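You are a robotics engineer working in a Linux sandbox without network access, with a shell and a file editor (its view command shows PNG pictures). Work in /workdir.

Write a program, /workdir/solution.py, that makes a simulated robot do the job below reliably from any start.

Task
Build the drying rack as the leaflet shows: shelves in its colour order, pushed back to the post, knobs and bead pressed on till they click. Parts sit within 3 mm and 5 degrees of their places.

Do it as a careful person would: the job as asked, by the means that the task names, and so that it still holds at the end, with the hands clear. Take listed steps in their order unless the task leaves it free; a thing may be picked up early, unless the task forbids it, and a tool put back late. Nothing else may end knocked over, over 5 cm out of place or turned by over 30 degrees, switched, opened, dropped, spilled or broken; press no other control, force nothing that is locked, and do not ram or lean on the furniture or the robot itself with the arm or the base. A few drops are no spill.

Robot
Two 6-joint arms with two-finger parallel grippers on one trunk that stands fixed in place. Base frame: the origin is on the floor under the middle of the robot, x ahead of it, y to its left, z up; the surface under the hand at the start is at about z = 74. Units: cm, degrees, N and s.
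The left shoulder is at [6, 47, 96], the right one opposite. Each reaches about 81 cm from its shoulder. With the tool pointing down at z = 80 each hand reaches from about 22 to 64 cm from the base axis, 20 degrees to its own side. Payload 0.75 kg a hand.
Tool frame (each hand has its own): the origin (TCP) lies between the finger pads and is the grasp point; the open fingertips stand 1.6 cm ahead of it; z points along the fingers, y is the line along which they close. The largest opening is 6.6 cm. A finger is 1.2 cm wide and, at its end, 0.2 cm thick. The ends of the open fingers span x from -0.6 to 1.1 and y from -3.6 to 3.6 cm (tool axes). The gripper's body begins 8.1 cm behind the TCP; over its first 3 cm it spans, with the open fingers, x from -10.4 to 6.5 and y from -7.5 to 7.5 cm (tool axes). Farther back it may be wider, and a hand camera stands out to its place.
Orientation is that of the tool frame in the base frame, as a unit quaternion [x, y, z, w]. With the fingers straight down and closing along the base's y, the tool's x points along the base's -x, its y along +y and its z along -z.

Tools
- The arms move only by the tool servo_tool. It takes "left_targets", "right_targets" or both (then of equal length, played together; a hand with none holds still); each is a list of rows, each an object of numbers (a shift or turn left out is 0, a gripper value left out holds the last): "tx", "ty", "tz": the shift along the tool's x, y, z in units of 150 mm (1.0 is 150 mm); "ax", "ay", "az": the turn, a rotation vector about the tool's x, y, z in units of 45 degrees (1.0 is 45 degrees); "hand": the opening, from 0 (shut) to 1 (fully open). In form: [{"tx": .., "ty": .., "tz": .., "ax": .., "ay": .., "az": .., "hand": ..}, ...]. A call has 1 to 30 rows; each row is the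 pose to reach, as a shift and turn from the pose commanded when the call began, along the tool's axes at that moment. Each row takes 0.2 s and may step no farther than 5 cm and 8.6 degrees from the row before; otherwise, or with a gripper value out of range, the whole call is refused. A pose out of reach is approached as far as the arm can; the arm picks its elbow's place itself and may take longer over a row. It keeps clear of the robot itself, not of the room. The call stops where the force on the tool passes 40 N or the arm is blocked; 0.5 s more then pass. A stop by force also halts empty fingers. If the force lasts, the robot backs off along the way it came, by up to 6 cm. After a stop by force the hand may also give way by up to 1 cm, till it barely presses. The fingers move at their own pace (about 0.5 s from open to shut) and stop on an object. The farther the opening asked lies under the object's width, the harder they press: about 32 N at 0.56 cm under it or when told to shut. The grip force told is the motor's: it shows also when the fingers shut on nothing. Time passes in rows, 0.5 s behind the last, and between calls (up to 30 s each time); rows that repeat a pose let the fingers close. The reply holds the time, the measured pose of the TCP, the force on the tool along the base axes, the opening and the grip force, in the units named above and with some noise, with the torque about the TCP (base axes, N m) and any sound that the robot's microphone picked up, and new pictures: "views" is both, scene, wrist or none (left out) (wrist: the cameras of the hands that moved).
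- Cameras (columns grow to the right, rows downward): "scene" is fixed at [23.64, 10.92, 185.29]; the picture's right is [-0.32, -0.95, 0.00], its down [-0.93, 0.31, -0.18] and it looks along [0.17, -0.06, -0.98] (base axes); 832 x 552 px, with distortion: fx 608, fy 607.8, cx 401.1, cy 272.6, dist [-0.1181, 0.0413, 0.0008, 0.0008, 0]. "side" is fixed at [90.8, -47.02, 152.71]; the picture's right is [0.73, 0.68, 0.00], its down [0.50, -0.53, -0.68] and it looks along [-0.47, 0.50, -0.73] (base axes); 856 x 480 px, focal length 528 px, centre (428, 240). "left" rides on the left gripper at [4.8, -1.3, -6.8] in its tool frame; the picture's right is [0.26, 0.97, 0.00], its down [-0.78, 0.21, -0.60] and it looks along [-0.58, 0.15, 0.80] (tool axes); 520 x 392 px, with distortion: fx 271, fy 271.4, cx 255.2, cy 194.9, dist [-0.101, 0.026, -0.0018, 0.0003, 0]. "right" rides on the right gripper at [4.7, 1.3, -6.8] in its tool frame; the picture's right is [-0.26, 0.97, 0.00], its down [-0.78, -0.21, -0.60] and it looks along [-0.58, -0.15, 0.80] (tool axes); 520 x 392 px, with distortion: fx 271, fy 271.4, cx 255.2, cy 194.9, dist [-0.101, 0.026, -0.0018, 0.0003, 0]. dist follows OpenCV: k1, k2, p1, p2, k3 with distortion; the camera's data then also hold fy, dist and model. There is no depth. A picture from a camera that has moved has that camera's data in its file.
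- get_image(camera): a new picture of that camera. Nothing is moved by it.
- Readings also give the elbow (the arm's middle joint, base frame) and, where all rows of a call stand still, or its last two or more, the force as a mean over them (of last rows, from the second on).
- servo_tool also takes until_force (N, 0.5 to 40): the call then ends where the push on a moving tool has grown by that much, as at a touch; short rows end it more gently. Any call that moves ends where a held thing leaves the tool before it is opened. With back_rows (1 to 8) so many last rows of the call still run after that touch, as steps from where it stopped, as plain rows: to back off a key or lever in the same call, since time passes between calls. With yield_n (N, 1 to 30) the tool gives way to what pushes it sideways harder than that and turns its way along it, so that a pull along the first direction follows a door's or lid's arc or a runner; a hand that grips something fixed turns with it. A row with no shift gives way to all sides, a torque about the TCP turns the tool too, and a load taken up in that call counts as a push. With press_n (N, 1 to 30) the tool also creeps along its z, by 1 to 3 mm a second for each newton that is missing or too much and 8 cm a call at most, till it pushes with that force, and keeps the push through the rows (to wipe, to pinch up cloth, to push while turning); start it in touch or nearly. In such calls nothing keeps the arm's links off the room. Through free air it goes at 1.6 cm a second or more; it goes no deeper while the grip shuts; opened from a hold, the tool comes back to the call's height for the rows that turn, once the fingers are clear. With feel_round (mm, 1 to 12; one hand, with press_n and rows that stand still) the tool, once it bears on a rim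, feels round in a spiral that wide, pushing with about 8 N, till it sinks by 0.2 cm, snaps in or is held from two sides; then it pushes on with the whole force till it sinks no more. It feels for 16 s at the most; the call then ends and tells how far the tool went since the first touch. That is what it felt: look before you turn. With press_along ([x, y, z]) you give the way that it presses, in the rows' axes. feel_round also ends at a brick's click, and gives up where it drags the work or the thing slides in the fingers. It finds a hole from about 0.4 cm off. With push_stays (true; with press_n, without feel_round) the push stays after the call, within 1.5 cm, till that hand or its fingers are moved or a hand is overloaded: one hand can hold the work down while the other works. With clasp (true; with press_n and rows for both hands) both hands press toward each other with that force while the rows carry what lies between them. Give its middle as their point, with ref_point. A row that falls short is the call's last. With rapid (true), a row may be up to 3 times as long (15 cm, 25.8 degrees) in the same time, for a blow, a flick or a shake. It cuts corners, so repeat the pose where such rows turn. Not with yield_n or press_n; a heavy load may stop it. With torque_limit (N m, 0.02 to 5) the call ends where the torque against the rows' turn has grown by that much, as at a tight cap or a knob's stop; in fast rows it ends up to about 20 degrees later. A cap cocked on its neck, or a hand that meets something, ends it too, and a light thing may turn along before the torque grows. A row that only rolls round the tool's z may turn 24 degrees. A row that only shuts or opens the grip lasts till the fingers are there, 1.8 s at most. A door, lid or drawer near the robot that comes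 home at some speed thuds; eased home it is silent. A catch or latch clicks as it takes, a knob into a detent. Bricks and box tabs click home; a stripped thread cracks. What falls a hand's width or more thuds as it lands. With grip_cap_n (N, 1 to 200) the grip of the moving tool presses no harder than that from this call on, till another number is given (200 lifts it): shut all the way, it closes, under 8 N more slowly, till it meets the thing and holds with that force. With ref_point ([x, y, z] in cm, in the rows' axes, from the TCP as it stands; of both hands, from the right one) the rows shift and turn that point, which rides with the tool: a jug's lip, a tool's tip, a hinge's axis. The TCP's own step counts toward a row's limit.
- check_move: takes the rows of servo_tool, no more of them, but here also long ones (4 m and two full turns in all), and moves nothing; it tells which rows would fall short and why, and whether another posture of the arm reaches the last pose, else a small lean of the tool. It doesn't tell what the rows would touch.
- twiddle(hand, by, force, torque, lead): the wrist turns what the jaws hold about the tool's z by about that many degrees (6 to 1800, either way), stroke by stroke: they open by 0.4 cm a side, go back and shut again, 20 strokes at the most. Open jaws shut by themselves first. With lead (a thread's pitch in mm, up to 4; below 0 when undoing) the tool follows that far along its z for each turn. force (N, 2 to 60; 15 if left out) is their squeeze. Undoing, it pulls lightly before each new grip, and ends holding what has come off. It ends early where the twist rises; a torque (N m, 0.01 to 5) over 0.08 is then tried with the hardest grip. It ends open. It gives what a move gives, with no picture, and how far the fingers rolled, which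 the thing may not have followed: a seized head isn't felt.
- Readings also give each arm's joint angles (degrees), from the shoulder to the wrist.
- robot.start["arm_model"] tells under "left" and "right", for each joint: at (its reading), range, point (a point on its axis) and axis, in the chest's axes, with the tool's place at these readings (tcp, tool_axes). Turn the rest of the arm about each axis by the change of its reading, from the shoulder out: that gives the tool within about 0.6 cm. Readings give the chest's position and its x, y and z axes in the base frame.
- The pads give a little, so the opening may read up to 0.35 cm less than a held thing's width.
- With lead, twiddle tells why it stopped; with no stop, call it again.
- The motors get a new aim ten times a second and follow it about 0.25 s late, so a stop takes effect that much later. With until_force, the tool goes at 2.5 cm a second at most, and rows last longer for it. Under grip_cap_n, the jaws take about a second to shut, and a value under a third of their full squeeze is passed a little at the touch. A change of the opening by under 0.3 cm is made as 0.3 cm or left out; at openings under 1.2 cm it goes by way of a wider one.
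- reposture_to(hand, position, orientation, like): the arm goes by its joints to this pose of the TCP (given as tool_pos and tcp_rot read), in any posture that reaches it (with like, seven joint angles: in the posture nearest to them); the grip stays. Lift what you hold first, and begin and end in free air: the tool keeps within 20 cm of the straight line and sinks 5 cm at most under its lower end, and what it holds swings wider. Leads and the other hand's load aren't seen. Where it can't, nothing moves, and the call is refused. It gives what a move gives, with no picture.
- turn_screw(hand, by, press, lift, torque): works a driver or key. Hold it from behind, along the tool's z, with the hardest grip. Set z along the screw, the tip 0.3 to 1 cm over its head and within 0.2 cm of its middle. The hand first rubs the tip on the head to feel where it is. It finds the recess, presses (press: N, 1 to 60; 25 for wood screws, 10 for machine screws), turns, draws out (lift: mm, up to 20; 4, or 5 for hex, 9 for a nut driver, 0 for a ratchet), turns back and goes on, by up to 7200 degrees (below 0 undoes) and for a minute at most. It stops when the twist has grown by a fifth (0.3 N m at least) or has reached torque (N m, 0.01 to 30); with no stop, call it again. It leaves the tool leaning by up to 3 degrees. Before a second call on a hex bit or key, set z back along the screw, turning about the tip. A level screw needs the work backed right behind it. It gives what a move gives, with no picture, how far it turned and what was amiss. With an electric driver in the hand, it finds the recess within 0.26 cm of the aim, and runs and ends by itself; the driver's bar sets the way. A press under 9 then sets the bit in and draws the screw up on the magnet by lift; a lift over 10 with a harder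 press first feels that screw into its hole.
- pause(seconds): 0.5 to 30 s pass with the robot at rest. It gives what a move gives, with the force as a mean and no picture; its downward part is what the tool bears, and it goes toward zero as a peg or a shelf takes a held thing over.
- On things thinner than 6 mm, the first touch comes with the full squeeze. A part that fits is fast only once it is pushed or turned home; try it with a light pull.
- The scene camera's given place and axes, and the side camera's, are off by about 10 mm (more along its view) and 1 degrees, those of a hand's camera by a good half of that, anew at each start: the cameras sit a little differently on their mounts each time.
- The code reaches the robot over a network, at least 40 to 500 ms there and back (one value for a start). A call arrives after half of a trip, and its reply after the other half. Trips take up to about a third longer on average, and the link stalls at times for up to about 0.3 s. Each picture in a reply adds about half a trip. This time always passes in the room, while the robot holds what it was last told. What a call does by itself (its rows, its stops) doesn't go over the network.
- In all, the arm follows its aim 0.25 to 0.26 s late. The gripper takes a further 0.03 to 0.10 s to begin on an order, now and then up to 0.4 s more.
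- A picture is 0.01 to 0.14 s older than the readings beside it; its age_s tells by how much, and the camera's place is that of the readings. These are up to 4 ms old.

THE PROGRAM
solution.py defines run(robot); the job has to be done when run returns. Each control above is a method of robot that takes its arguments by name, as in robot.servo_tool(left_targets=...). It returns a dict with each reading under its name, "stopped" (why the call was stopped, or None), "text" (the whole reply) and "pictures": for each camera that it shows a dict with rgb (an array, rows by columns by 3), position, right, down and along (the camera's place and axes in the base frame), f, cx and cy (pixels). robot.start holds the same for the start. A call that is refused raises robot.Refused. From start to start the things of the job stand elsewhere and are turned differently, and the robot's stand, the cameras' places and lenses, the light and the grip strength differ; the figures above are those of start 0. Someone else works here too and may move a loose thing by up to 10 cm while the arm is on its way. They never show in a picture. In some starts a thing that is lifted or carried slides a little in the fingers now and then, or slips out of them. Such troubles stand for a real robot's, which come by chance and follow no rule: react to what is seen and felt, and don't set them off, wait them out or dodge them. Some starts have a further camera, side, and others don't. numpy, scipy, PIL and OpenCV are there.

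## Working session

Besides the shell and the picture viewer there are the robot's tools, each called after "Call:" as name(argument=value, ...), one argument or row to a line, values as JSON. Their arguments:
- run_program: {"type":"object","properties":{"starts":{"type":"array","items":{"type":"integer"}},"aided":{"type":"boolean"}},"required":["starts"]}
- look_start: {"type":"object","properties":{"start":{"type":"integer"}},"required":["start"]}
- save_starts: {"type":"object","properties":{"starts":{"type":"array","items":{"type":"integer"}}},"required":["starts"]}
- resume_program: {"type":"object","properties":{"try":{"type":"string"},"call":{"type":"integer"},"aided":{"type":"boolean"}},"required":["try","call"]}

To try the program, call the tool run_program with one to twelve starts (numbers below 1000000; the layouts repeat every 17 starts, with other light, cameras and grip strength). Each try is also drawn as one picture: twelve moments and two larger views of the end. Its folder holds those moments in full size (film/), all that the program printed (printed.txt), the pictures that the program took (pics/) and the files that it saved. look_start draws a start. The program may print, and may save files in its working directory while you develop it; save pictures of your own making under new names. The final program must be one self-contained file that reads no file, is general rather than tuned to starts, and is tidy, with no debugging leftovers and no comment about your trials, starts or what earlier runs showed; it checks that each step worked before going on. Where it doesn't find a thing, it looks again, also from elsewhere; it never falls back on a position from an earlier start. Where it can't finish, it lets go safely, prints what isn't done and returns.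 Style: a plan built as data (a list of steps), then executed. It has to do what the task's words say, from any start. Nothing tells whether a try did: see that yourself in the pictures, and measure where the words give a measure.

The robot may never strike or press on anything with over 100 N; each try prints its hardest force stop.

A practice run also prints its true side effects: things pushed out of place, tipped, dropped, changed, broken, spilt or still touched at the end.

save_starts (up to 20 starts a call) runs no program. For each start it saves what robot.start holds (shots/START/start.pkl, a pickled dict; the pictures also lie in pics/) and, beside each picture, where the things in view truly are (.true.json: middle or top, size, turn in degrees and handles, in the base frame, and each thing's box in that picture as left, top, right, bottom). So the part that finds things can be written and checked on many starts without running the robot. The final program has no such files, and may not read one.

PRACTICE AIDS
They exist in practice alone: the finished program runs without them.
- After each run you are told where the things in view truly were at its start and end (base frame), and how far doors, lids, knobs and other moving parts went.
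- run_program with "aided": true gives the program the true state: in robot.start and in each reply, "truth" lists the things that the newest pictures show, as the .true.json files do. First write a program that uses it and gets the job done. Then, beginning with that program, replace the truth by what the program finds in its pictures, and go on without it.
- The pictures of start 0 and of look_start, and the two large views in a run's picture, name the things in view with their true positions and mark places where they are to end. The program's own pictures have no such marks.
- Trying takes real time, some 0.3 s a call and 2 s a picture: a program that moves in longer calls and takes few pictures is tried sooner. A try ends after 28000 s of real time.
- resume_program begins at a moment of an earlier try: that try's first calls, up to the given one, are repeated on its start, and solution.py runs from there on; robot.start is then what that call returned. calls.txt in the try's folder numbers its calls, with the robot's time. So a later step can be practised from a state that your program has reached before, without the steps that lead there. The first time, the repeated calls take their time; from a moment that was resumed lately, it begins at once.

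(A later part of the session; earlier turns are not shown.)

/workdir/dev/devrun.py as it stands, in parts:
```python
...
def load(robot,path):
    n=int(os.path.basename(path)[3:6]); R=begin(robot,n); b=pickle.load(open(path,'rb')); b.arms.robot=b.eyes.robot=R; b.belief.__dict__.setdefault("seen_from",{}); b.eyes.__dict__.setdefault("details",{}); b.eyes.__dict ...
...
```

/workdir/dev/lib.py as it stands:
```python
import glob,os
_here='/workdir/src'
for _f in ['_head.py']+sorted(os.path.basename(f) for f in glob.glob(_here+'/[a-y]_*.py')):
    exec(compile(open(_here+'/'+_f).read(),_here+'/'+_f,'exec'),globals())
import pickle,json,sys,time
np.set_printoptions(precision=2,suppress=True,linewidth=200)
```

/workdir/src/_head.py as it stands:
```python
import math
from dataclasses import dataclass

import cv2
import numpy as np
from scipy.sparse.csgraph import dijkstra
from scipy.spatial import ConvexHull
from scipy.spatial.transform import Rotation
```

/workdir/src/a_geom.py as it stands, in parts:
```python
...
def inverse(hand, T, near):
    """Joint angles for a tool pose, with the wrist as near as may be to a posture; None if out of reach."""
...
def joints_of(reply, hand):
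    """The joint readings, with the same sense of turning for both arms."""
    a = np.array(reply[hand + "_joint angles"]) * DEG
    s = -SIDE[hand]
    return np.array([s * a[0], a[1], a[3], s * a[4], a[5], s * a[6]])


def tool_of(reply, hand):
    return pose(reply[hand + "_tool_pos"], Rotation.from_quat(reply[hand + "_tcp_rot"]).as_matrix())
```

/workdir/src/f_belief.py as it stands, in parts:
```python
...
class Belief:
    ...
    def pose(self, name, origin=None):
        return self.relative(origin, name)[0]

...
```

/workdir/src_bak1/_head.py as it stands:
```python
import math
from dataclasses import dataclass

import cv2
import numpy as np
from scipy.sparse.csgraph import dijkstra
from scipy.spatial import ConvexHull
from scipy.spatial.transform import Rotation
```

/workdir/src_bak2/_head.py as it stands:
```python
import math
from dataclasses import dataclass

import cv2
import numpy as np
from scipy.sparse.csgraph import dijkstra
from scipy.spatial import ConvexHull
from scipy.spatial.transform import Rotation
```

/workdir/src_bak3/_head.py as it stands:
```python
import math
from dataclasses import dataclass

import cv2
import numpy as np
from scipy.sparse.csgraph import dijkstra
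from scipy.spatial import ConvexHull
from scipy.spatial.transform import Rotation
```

```bash
cd /workdir/dev; cat s1.py; cat > s3.py <<'E'
from lib import *
d,hand,a,b=sys.argv[1],sys.argv[2],int(sys.argv[3]),int(sys.argv[4])
C=pickle.load(open(f'/workdir/runs/{d}/calls.pkl','rb')); st=pickle.load(open('/workdir/shots/%s/start.pkl'%d.split('start')[1],'rb'))
cmd=tool_of(st,hand); q=joints_of(st,hand); qc=q.copy()
for n,k,kw,r in C:
    rows=kw.get(hand+'_targets') if k=='servo_tool' else None
    if not rows: continue
    path=[]; C0=cmd
    for w in rows:
        cmd=C0@pose(np.array([w.get(k,0) for k in('tx','ty','tz')])*15,rot(np.array([w.get(k,0) for k in('ax','ay','az')])*45*DEG)); path.append(inverse(hand,cmd,qc))
    q1=joints_of(r,hand)
    if r['stopped']: cmd=tool_of(r,hand)
    if path[-1] is None: continue
    if a<=n<=b: print(n,len(rows),'q',(q1/DEG)[1:3],'dcmd',((path[-1]-qc)/DEG)[1:3],'dq',((q1-q)/DEG)[1:3],'lead',(path[-1]-q1)/DEG,'F',r[hand+'_contact_force'])
    q,qc=q1,path[-1]
E
python s3.py 027_start15 left 50 112
```

```text
from lib import *
run,hand=sys.argv[1],sys.argv[2]
C=pickle.load(open(f'/workdir/runs/{run}/calls.pkl','rb'))
st=pickle.load(open(f'/workdir/shots/{int(run.split("start")[1])%17}/start.pkl','rb'))
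cmd=tool_of(st,hand); last=None
for n,k,kw,r in C:
    if k!='servo_tool': continue
    rows=kw.get(hand+'_targets')
    q=inverse(hand,tool_of(r,hand),joints_of(r,hand))
    if rows:
        x=rows[-1]; v=np.array([x.get(k,0) for k in('tx','ty','tz','ax','ay','az')])
        cmd=cmd@pose(v[:3]*15,rot(v[3:]*45*DEG)); qc=inverse(hand,cmd,q)
        tau=jacobian(hand,q).T@np.r_[r[hand+'_contact_force'],np.array(r[hand+'_moment'])*100]
        if last is not None and int(sys.argv[3])<=n<=int(sys.argv[4]): print(n,len(rows),np.round(v*1000).astype(int),'dq',(q-last)/DEG,'lead',(qc-q)/DEG,'tau/K',-tau/STIFFNESS/DEG)
        last=q
51 18 q [38.5 48. ] dcmd [ 29.41 -45.93] dq [ 27.4 -46.1] lead [ 0.26  0.4  -0.49 -0.1  -0.22  0.32] F [-7.1, 10.8, -4.3]
54 9 q [38.5 52.1] dcmd [-1.83  5.11] dq [0.  4.1] lead [ 0.16 -1.43  0.52 -0.02 -0.4  -0.25] F [7.2, -8.8, 1.0]
57 12 q [38.5 51.9] dcmd [-0.37 -0.04] dq [ 0.  -0.2] lead [-0.1  -1.8   0.68  0.27 -0.38 -0.47] F [8.7, -9.8, 0.7]
60 7 q [38.1 53.4] dcmd [1.79 1.97] dq [-0.4  1.5] lead [-0.1   0.39  1.15 -0.23 -0.39 -0.25] F [4.4, -6.3, 10.7]
61 17 q [38.1 53.5] dcmd [ 0.1  -0.36] dq [0.  0.1] lead [-0.16  0.49  0.69 -0.31  0.19  0.07] F [8.9, -8.1, 13.0]
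64 12 q [37.3 54.5] dcmd [-1.61  1.29] dq [-0.8  1. ] lead [-0.14 -0.32  0.98  0.08 -0.8  -0.54] F [0.0, 0.5, 0.2]
67 8 q [36.8 56. ] dcmd [-0.19  1.58] dq [-0.5  1.5] lead [ 0.03 -0.01  1.06 -0.05 -0.64 -0.31] F [5.5, -6.6, 12.6]
68 17 q [36.7 56. ] dcmd [-0.   -0.29] dq [-0.1  0. ] lead [ 0.05  0.09  0.76 -0.17 -0.29 -0.01] F [0.6, -1.2, 6.8]
71 12 q [36.4 56.4] dcmd [-0.84 -0.12] dq [-0.3  0.4] lead [-0.04 -0.46  0.24  0.41 -0.16 -0.42] F [4.6, -7.8, 3.5]
74 12 q [36.2 56.5] dcmd [-0.17 -0.03] dq [-0.2  0.1] lead [-0.08 -0.43  0.12  0.05 -0.08 -0.22] F [4.5, -5.4, 1.2]
77 6 q [36.3 57.9] dcmd [0.15 1.52] dq [0.1 1.4] lead [-0.08 -0.37  0.24  0.08 -0.16 -0.28] F [4.7, -4.7, 1.8]
80 6 q [36.3 59.2] dcmd [0.33 1.73] dq [0.  1.3] lead [ 0.07 -0.05  0.67  0.15 -0.6  -0.33] F [-0.9, -1.1, 0.2]
81 17 q [36.3 59.3] dcmd [-0.1  -0.11] dq [0.  0.1] lead [ 0.03 -0.15  0.46 -0.3  -0.47  0.29] F [0.8, -1.4, -0.4]
84 6 q [36.3 59.1] dcmd [ 0.47 -0.51] dq [ 0.  -0.2] lead [ 0.15  0.32  0.14  0.07 -0.23 -0.25] F [0.1, -1.1, 1.8]
85 14 q [36.2 56.1] dcmd [-0.66 -3.24] dq [-0.1 -3. ] lead [ 0.04 -0.24 -0.1   0.16  0.23 -0.36] F [5.1, -5.7, 1.5]
88 6 q [36.2 56.5] dcmd [0.45 1.09] dq [0.  0.4] lead [ 0.04  0.21  0.59  0.1  -0.49 -0.19] F [1.1, -1.6, 1.9]
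89 17 q [36.2 56.8] dcmd [-0.41  0.15] dq [0.  0.3] lead [ 0.04 -0.2   0.45 -0.11 -0.22 -0.05] F [2.3, -3.5, 3.2]
92 12 q [36.2 55.2] dcmd [ 0.26 -1.79] dq [ 0.  -1.6] lead [-0.03  0.06  0.26  0.01 -0.27 -0.33] F [0.1, -0.5, -0.1]
95 6 q [36.3 56.4] dcmd [0.29 1.55] dq [0.1 1.2] lead [ 0.14  0.25  0.61  0.16 -0.58 -0.21] F [1.8, -1.3, 1.3]
96 17 q [36.3 56.8] dcmd [-0.49  0.07] dq [0.  0.4] lead [ 0.03 -0.24  0.28  0.02 -0.1  -0.08] F [4.3, -5.0, 4.0]
99 12 q [36.3 55.5] dcmd [ 0.21 -1.58] dq [ 0.  -1.3] lead [-0.05 -0.03 -0.01  0.04  0.15 -0.34] F [3.4, -3.9, 1.5]
102 6 q [36.3 56.8] dcmd [0.19 1.79] dq [0.  1.3] lead [ 0.15  0.16  0.48 -0.02 -0.38 -0.02] F [1.9, -1.5, 2.1]
103 17 q [36.2 56.6] dcmd [-0.24  0.02] dq [-0.1 -0.2] lead [ 0.03  0.03  0.7   0.   -0.65  0.19] F [1.9, -2.2, 1.4]
106 12 q [36.2 55. ] dcmd [ 0.12 -1.92] dq [ 0.  -1.6] lead [ 0.04  0.15  0.38  0.23 -0.31 -0.13] F [-0.4, 0.5, 0.3]
109 6 q [36.3 57.2] dcmd [0.23 1.8 ] dq [0.1 2.2] lead [-0.15  0.28 -0.02  0.3  -0.07 -0.34] F [2.3, -3.4, 1.3]
110 17 q [36.3 57.5] dcmd [-0.33  0.65] dq [0.  0.3] lead [ 0.1  -0.05  0.33 -0.1  -0.17  0.23] F [0.0, -0.6, 0.5]
```

```bash
cd /workdir && ls src dev && wc -l src/*.py && cat src/_head.py src/a_geom.py src/b_shape.py src/c_hand.py
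```

```text
dev:
__pycache__
_b.py
armerr.pkl
ba.pkl
ba.py
ba2.py
ba3.pkl
ba3.py
cad.py
cams.pkl
devrun.py
e.py
e1.py
ed.py
fake.py
fing.pkl
fing.py
fk.sh
leads.py
lg.sh
lib.py
mont.py
s1.py
s2.py
s3.py
summ.py
t1.py
t10.py
t11.py
t12.py
t13.py
t13b.py
t14.py
t15.py
t16.py
t17.py
t18.py
t19.py
t2.py
t20.py
t21.py
t22.py
t23.py
t24.py
t25.py
t26.py
t27.py
t28.py
t3.py
t4.py
t5.py
t6.py
t7.py
t8.py
t9.py
u1.py
u2.py
x10.py
x11.py
x2.py
x3.py
x4.py
x5.py
x6.py
x7.py
x8.py
x9.py
xbot.py
y1.py
y2.py

src:
_head.py
a_geom.py
b_shape.py
c_hand.py
d_view.py
e_parts.py
f_belief.py
g_space.py
h_arms.py
i_eyes.py
k_hands.py
m_rack.py
     8 src/_head.py
   180 src/a_geom.py
   212 src/b_shape.py
    57 src/c_hand.py
   241 src/d_view.py
   159 src/e_parts.py
   155 src/f_belief.py
   123 src/g_space.py
   206 src/h_arms.py
   110 src/i_eyes.py
   353 src/k_hands.py
   469 src/m_rack.py
  2273 total
import math
from dataclasses import dataclass

import cv2
import numpy as np
from scipy.sparse.csgraph import dijkstra
from scipy.spatial import ConvexHull
from scipy.spatial.transform import Rotation
# ---------------------------------------------------------------- geometry
# Lengths are in cm, angles in radians; a pose is a 4 x 4 matrix.

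EX, EY, EZ = np.eye(3)
DEG = np.pi / 180


def unit(v):
    v = np.asarray(v, float)
    return v / np.linalg.norm(v, axis=-1, keepdims=True)


def norm(v):
    return float(np.linalg.norm(v))


def wrap(a):
    return (a + np.pi) % (2 * np.pi) - np.pi


def skew(v):
    return np.array([[0, -v[2], v[1]], [v[2], 0, -v[0]], [-v[1], v[0], 0.0]])


def rot(w):
    """Rotation matrix of a rotation vector."""
    return cv2.Rodrigues(np.asarray(w, float))[0]


def rotvec(R):
    return Rotation.from_matrix(R).as_rotvec()


def about(axis, angle):
    """Rotation matrices about the x (0), y (1) or z (2) axis."""
    R, i, j = np.zeros(np.shape(angle) + (3, 3)), (axis + 1) % 3, (axis + 2) % 3
    R[..., axis, axis], R[..., j, i], R[..., i, j] = 1, np.sin(angle), -np.sin(angle)
    R[..., i, i] = R[..., j, j] = np.cos(angle)
    return R


def pose(p=(0, 0, 0), R=np.eye(3)):
    T = np.zeros(np.shape(p)[:-1] + (4, 4))
    T[..., :3, :3], T[..., :3, 3], T[..., 3, 3] = R, p, 1
    return T


def shift(x=0.0, y=0.0, z=0.0):
    return pose((x, y, z))


def turn(axis, angle):
    return pose(R=rot(np.asarray(axis, float) * angle))


def inv(T):
    return pose(-T[:3, :3].T @ T[:3, 3], T[:3, :3].T)


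def apply(T, points):
    return np.asarray(points, float) @ T[:3, :3].T + T[:3, 3]


def moved(T, d):
    """The pose shifted along the axes of the frame that it is given in."""
    return pose(T[..., :3, 3] + np.asarray(d, float), T[..., :3, :3])


def frame(p, z, y):
    """The pose at p whose z axis is z and whose y axis is nearest to y."""
    z = unit(z)
    y = unit(np.asarray(y, float) - z * np.dot(y, z))
    return pose(p, np.c_[np.cross(y, z), y, z])


def flat(x, y, z, yaw):
    return pose((x, y, z), rot(EZ * yaw))


def yaw_of(T):
    return float(np.arctan2(T[1, 0], T[0, 0]))


def heading(angle):
    return np.array([np.cos(angle), np.sin(angle), 0.0])


def gap(A, B):
    """Distance and angle between two poses."""
    return norm(A[:3, 3] - B[:3, 3]), norm(rotvec(A[:3, :3].T @ B[:3, :3]))


def blend(A, B, t):
    """The pose a share t of the way from A to B."""
    R = A[:3, :3] @ rot(rotvec(A[:3, :3].T @ B[:3, :3]) * t)
    return pose(A[:3, 3] + (B[:3, 3] - A[:3, 3]) * t, R)


def nudge(T, d):
    """The pose shifted by d[:3] and turned about its own origin by d[3:]."""
    return pose(T[:3, 3] + d[:3], rot(d[3:]) @ T[:3, :3])


def offset(A, B):
    """The six numbers that nudge A to B."""
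    return np.r_[B[:3, 3] - A[:3, 3], rotvec(B[:3, :3] @ A[:3, :3].T)]


# -------------------------------------------------------------- kinematics

SIDE = {"left": 1, "right": -1}
OTHER = {"left": "right", "right": "left"}
UPPER_ARM = np.array([6.0, 0.0, 30.0])
FOREARM = 30.0
HAND_LENGTH = 19.97
JOINT_LOW = np.array([-175, -104, 2, -175, -105, -175]) * DEG
JOINT_HIGH = np.array([175, 70, 178, 175, 126, 175]) * DEG


def shoulder(hand):
    return np.array([6.0, 47.0 * SIDE[hand], 96.0])


def chain(hand, q):
    """For postures: the tool's pose, and a point on and the direction of each joint's axis."""
    q = np.moveaxis(q, -1, 0)
    R0 = about(2, q[0])
    R1 = R0 @ about(1, q[1])
    elbow = shoulder(hand) + R1 @ UPPER_ARM
    R2 = R1 @ about(1, q[2])
    wrist = elbow + R2[..., 2] * FOREARM
    R3 = R2 @ about(2, q[3])
    R5 = R3 @ about(1, q[4]) @ about(2, q[5])
    points = np.stack([shoulder(hand) + 0 * elbow] * 2 + [elbow] + [wrist] * 3, -2)
    axes = np.stack([R0[..., 2], R0[..., 1], R0[..., 1], R2[..., 2], R3[..., 1], R5[..., 2]], -2)
    return pose(wrist + R5[..., 2] * HAND_LENGTH, R5), points, axes


def forward(hand, q):
    return chain(hand, q)[0]


def jacobian(hand, q):
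    """Shift and turn of the tool for each joint's turn."""
    T, points, axes = chain(hand, q)
    return np.r_[np.cross(axes, T[:3, 3] - points).T, axes.T]


def solve(hand, T):
    """Joint angles with the elbow up for tool poses, and whether each is within reach."""
    x, y, z = np.moveaxis(T[..., :3, 3] - T[..., :3, 2] * HAND_LENGTH - shoulder(hand), -1, 0)
    upper, bend = norm(UPPER_ARM), math.atan2(UPPER_ARM[0], UPPER_ARM[2])
    c = (x * x + y * y + z * z - upper * upper - FOREARM ** 2) / (2 * upper * FOREARM)
    knee = np.arccos(np.clip(c, -1, 1))
    waist = np.arctan2(y, x)
    lift = np.arctan2(np.hypot(x, y), z) - np.arctan2(FOREARM * np.sin(knee), upper + FOREARM * c)
    W = about(1, -lift - knee) @ about(2, -waist) @ T[..., :3, :3]
    q = [waist, lift - bend, knee + bend, np.arctan2(W[..., 1, 2], W[..., 0, 2]),
         np.arccos(np.clip(W[..., 2, 2], -1, 1)), np.arctan2(W[..., 2, 1], -W[..., 2, 0])]
    return np.stack(q, -1), np.abs(c) <= 1


def inverse(hand, T, near):
    """Joint angles for a tool pose, with the wrist as near as may be to a posture; None if out of reach."""
    q, reached = solve(hand, T)
    if abs(wrap(q[3] - near[3])) > np.pi / 2 and near[4] < 0.5:
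        q[3:] = q[3] + np.pi, -q[4], q[5] + np.pi
    q[[3, 5]] = near[[3, 5]] + wrap(q[[3, 5]] - near[[3, 5]])
    return q if reached else None


def joints_of(reply, hand):
    """The joint readings, with the same sense of turning for both arms."""
    a = np.array(reply[hand + "_joint angles"]) * DEG
    s = -SIDE[hand]
    return np.array([s * a[0], a[1], a[3], s * a[4], a[5], s * a[6]])


def tool_of(reply, hand):
    return pose(reply[hand + "_tool_pos"], Rotation.from_quat(reply[hand + "_tcp_rot"]).as_matrix())
# ------------------------------------------------------------------ shapes

EDGE_STEP = 0.12


class Solid:
    """A convex body, given by its corners."""

    def __init__(self, corners, smooth=False):
        self.corners = np.asarray(corners, float)
        hull = ConvexHull(self.corners)
        planes = hull.equations[np.unique(hull.equations.round(4), axis=0, return_index=True)[1]]
        self.normals, self.offsets = planes[:, :3], planes[:, 3]
        self.centre = self.corners.mean(0)
        self.radius = np.linalg.norm(self.corners - self.centre, axis=1).max()
        self.smooth = smooth

    def depth(self, points):
        """How far points lie outside the nearest face plane; below 0 inside."""
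        return (points @ self.normals.T + self.offsets).max(-1)

    def lines(self):
        """The pairs of corners that bound its sharp edges."""
        on = np.abs(self.corners @ self.normals.T + self.offsets) < 2e-3
        count = len(self.corners)
        for i in range(count if not self.smooth else 0):
            for j in range(i):
                shared = self.normals[on[i] & on[j]]
                if len(shared) > 1 and (shared @ shared.T).min() < 0.9:
                    yield self.corners[i], self.corners[j]

    def blocks(self, eye, points, margin):
        """Which of the sight lines from the eye to the points pass through it."""
        at_eye = self.normals @ eye + self.offsets - margin
        rate = (points - eye) @ self.normals.T
        rate = np.where(np.abs(rate) < 1e-9, 1e-9, rate)
        t = -at_eye / rate
        enter = np.where(rate < 0, t, 0).max(1)
        leave = np.where(rate > 0, t, 1).min(1)
        return np.maximum(enter, 0) < np.minimum(leave, 1)


def box(x0, x1, y0, y1, z0, z1):
    return Solid([(x, y, z) for x in (x0, x1) for y in (y0, y1) for z in (z0, z1)])


def drum(radius, z0, z1, x=0.0, y=0.0, bevel=0.0):
    """A cylinder along z, with bevelled rims."""
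    rings = [(radius - bevel, z0), (radius, z0 + bevel), (radius, z1 - bevel), (radius - bevel, z1)]
    solid = Solid([(x, y, z) + r * heading(a * DEG) for r, z in rings for a in range(0, 360, 30)], True)
    solid.drum = (radius, z0, z1, np.array([x, y, 0.0]), bevel)
    return solid


def circle(radius):
    """Outward directions and tangents of points spread round a circle about z."""
    a = np.linspace(0, 2 * np.pi, int(2 * np.pi * radius / EDGE_STEP * 1.5 + 0.37), endpoint=False)
    return np.c_[np.cos(a), np.sin(a), 0 * a], np.c_[-np.sin(a), np.cos(a), 0 * a]


class Shape:
    """A rigid thing: its convex bodies, and points along the edges that pictures show."""

    def __init__(self, solids, rims=(), lines=(), blank=()):
        self.solids = list(solids) + list(blank)
        points, tangents = [np.zeros((0, 3))], [np.zeros((0, 3))]
        for a, b in [line for s in solids for line in s.lines()]:
            p, t = self.spread(a, b)
            keep = self.is_edge(p, t[0])
            points.append(p[keep])
            tangents.append(t[keep])
        for a, b in lines:
            p, t = self.spread(np.array(a, float), np.array(b, float))
            points.append(p)
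            tangents.append(t)
        for centre, axis, radius in rims:
            T, (out, along) = frame(centre, axis, EY), circle(radius)
            points.append(apply(T, out * radius))
            tangents.append(along @ T[:3, :3].T)
        self.drums = [s.drum for s in solids if s.smooth]
        self.points, self.tangents = np.concatenate(points), np.concatenate(tangents)
        self.corners = np.concatenate([s.corners for s in self.solids])
        self.centre = (self.corners.min(0) + self.corners.max(0)) / 2
        self.radius = np.linalg.norm(self.corners - self.centre, axis=1).max()

    @staticmethod
    def spread(a, b):
        n = max(1, int(norm(b - a) / EDGE_STEP + 0.37))
        return a + (b - a) * ((np.arange(n) + 0.5) / n)[:, None], np.tile(unit(b - a), (n, 1))

    def is_edge(self, points, tangent):
        """False where a line lies inside the thing or within one of its faces."""
        u = unit(np.cross(tangent, [0.31, 0.53, 0.79]))
        a = (np.arange(16) * np.pi / 8)[:, None]
        ring = points[:, None] + 0.03 * (np.cos(a) * u + np.sin(a) * np.cross(tangent, u))
        inside = (self.depth(ring) < 3e-3).sum(1)
        return (inside < 8) | ((inside > 10) & (inside < 16))

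    def depth(self, points):
        return np.min([s.depth(points) for s in self.solids], axis=0)

    def outline(self, eye):
        """Edge points and their tangents, with the outlines of cylinders as the eye sees them."""
        points, tangents = [self.points], [self.tangents]
        for r, z0, z1, axis, bevel in self.drums:
            d, (out, along) = eye - axis, circle(r)
            for way in (-1, 1) if norm(d[:2]) > r * 1.05 else ():
                foot = axis + r * heading(math.atan2(d[1], d[0]) + way * math.acos(r / norm(d[:2])))
                p, t = self.spread(foot + EZ * (z0 + bevel), foot + EZ * (z1 - bevel))
                points.append(p)
                tangents.append(t)
            for z, way in ((z0, -1), (z1, 1)):
                inner, outer = out * (r - bevel) + EZ * z, out * r + EZ * (z - way * bevel)
                end, flank = way * (d[2] - z) > 0, np.sum((d - outer) * out, 1) > 0
                slope = np.sum((d - inner) * (out + way * EZ), 1) > 0
                for ring, keep in ((inner, slope != end), (outer, slope != flank)):
                    points.append(axis + ring[keep])
                    tangents.append(along[keep])
        return np.concatenate(points), np.concatenate(tangents)

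    def hides(self, eye, points, margin):
        """Which points it hides from the eye, all in its own frame."""
        hidden = np.zeros(len(points), bool)
        way = points - eye
        length = np.linalg.norm(way, axis=1)
        for s in self.solids:
            along = np.clip(way @ (s.centre - eye) / length, 0, length)
            near = np.linalg.norm(eye + way * (along / length)[:, None] - s.centre, axis=1) < s.radius + margin + 0.1
            near &= ~hidden
            if near.any():
                hidden[near] = s.blocks(eye, points[near], margin)
        return hidden


class Group:
    """Shapes that are joined, each with its pose; only edges within reach of the middle count."""

    def __init__(self, members, middle=(0, 0, 0), reach=np.inf):
        self.members, self.middle, self.reach = members, middle, reach

    def outline(self, eye):
        found = [(T, *shape.outline(apply(inv(T), eye))) for shape, T in self.members]
        points = np.concatenate([apply(T, points) for T, points, _ in found])
        near = (np.abs(points - self.middle) < self.reach).all(1)
        return points[near], np.concatenate([tangents @ T[:3, :3].T for T, _, tangents in found])[near]

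    def hides(self, eye, points, margin):
        return np.any([shape.hides(apply(inv(T), eye), apply(inv(T), points), margin)
                       for shape, T in self.members], axis=0)


class Boxes:
    """A set of boxes, each with its own axes and a margin to be kept around it."""

    def __init__(self, centres, axes, halves, margins):
        self.centres, self.axes, self.halves, self.margins = centres, axes, halves, margins

    @staticmethod
    def of(*spans, margin=0.0):
        """Boxes along the axes, each given as x0, x1, y0, y1, z0, z1."""
        spans = np.array(spans, float).reshape(-1, 3, 2)
        return Boxes(spans.mean(2), np.tile(np.eye(3), (len(spans), 1, 1)),
                     np.abs(spans[..., 1] - spans[..., 0]) / 2, np.full(len(spans), margin))

    @staticmethod
    def join(sets):
        sets = [Boxes.of()] + list(sets)
        return Boxes(*[np.concatenate([getattr(s, key) for s in sets])
                       for key in ("centres", "axes", "halves", "margins")])

    def __getitem__(self, index):
        return Boxes(self.centres[index], self.axes[index], self.halves[index], self.margins[index])

    def at(self, poses):
        """The boxes at one pose, or at each of several poses."""
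        poses = np.reshape(poses, (-1, 4, 4))
        centres = self.centres @ poses[:, :3, :3].transpose(0, 2, 1) + poses[:, None, :3, 3]
        axes = poses[:, None, :3, :3] @ self.axes
        return Boxes(centres.reshape(-1, 3), axes.reshape(-1, 3, 3),
                     np.tile(self.halves, (len(poses), 1)), np.tile(self.margins, len(poses)))

    def room(self, others, enough=3.0):
        """For each box, how far it is clear of the others beyond the margins, up to enough."""
        result = np.full(len(self.centres), enough)
        if not len(others.centres) or not len(result):
            return result
        local = (self.centres[None] - others.centres[:, None]) @ others.axes
        far = np.linalg.norm(np.maximum(np.abs(local) - others.halves[:, None], 0), axis=2)
        reach = np.linalg.norm(self.halves, axis=1) + self.margins + enough
        j, i = np.nonzero(far < reach + others.margins[:, None])
        a, b, t = others.halves[j], self.halves[i], local[j, i]
        R = others.axes[j].transpose(0, 2, 1) @ self.axes[i]
        size = np.abs(R)
        faces = np.maximum((np.abs(t) - a - np.einsum("nij,nj->ni", size, b)).max(1, initial=-99),
                           (np.abs(np.einsum("ni,nij->nj", t, R)) - b
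                            - np.einsum("ni,nij->nj", a, size)).max(1, initial=-99))
        p, q = [1, 2, 0], [2, 0, 1]
        edges = (np.abs(t[:, q, None] * R[:, p] - t[:, p, None] * R[:, q])
                 - a[:, p, None] * size[:, q] - a[:, q, None] * size[:, p]
                 - b[:, None, p] * size[:, :, q] - b[:, None, q] * size[:, :, p])
        sine = np.sqrt(np.maximum(1 - R * R, 1e-9))
        edges = np.where(sine > 0.02, edges / sine, -99).max((1, 2), initial=-99)
        np.minimum.at(result, i, np.maximum(faces, edges) - self.margins[i] - others.margins[j])
        return result

    def hides(self, eye, points, margin=0.0):
        """Which of the points lie behind a box as seen from the eye."""
        start = (eye - self.centres)[:, None] @ self.axes
        way = (points - eye) @ self.axes
        way = np.where(np.abs(way) < 1e-9, 1e-9, way)
        ends = np.array([(side * (self.halves[:, None] + margin) - start) / way for side in (-1, 1)])
        return (np.maximum(ends.min(0).max(2), 0) < np.minimum(ends.max(0).min(2), 1)).any(0)
# ---------------------------------------------------------------- the hand

OPEN = 6.6
TIP = 1.6
CAMERA_MOUNT = {
    "left": pose([4.77, -1.27, -6.85], rot(np.array([-31.0, -23.97, 72.43]) * DEG)),
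    "right": pose([4.79, 1.18, -6.88], rot(np.array([-25.55, -33.43, 100.75]) * DEG)),
}


def finger_point(way, back, edge, outer=0):
    """A point of a shut finger, so far back from its tip, on its -x (0) or +x (1) edge."""
    x = (-0.11 - 0.365 * back, 0.87 + 0.198 * back)[edge]
    return x, way * (0.102 * back + outer * (0.2 + 0.336 * back)), TIP - back


def finger_shape(way):
    wedge = Solid([finger_point(way, b, e, o) for b in (0, 8) for e in (0, 1) for o in (0, 1)], True)
    knuckle = Solid([(x, way * y, z) for x, z in ((1.6, -2.7), (2.3, -3.3), (2.65, -4.2), (2.65, -7), (0, -7))
                     for y in (0.6, 3.0)], True)
    shape = Shape([], lines=[(finger_point(way, 0.15, 0), finger_point(way, 5, 0)),
                             (finger_point(way, 0.15, 1, 1), finger_point(way, 3, 1, 1))]
                  + [(finger_point(way, 0, 0), finger_point(way, 0, 1))] * 2, blank=[wedge, knuckle])
    return shape


FINGERS = {way: finger_shape(way) for way in (-1, 1)}


def finger_screens(mount, opening):
    """The fingers as they stand before a hand's camera."""
    return [(FINGERS[way], inv(mount) @ shift(y=way * opening / 2), 0.12) for way in (-1, 1)]


def finger_boxes(opening):
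    spans = []
    for near, far in ((0, 0.4), (0.4, 0.9), (0.9, 1.6), (1.6, 2.6), (2.6, 3.8), (3.8, 5.0), (5.0, 7.0), (7.0, 8.8)):
        low, high = {7.0: (-2.8, 2.8), 8.8: (-2.2, 2.0)}.get(far, [finger_point(1, far, edge)[0] for edge in (0, 1)])
        inner, outer = finger_point(1, near, 0)[1], min(finger_point(1, far, 0, 1)[1], 2.9)
        spans += [(low, high, way * (opening / 2 + inner), way * (opening / 2 + outer), TIP - far, TIP - near)
                  for way in (-1, 1)]
    return Boxes.of(*spans)


HAND_BODY = Boxes.join([
    Boxes.of((-2.1, 1.6, -7.6, 7.6, -9.7, -7.0), (1.6, 6.5, -2.4, 2.4, -9.0, -6.6), (-4.2, 1.6, -2.6, 2.6, -13.3, -8.0),
             (-7.5, -4.0, -2.2, 2.2, -13.3, -11.2), (-3.8, 3.8, -3.8, 3.8, -22.5, -13.0), margin=0.4),
    Boxes.of((-2.2, 2.2, -2.2, 2.2, -1.2, 1.2), margin=0.4).at(shift(-8.8, 0, -11.2) @ turn(EY, 25 * DEG))])


def link_boxes(hand, postures):
    """The upper arm and the forearm in each of the postures."""
    _, points, directions = chain(hand, np.array(postures))
    along, across = unit(points[:, 2:4] - points[:, 1:3]), directions[:, 1:3]
    axes = np.stack([np.cross(across, along), across, along], -1).reshape(-1, 3, 3)
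    halves = np.tile([[4.5, 4.5, 18.5], [3.2, 3.5, 17.5]], (len(postures), 1))
    return Boxes((points[:, 2:4] + points[:, 1:3]).reshape(-1, 3) / 2, axes, halves, np.ones(len(axes)))
```

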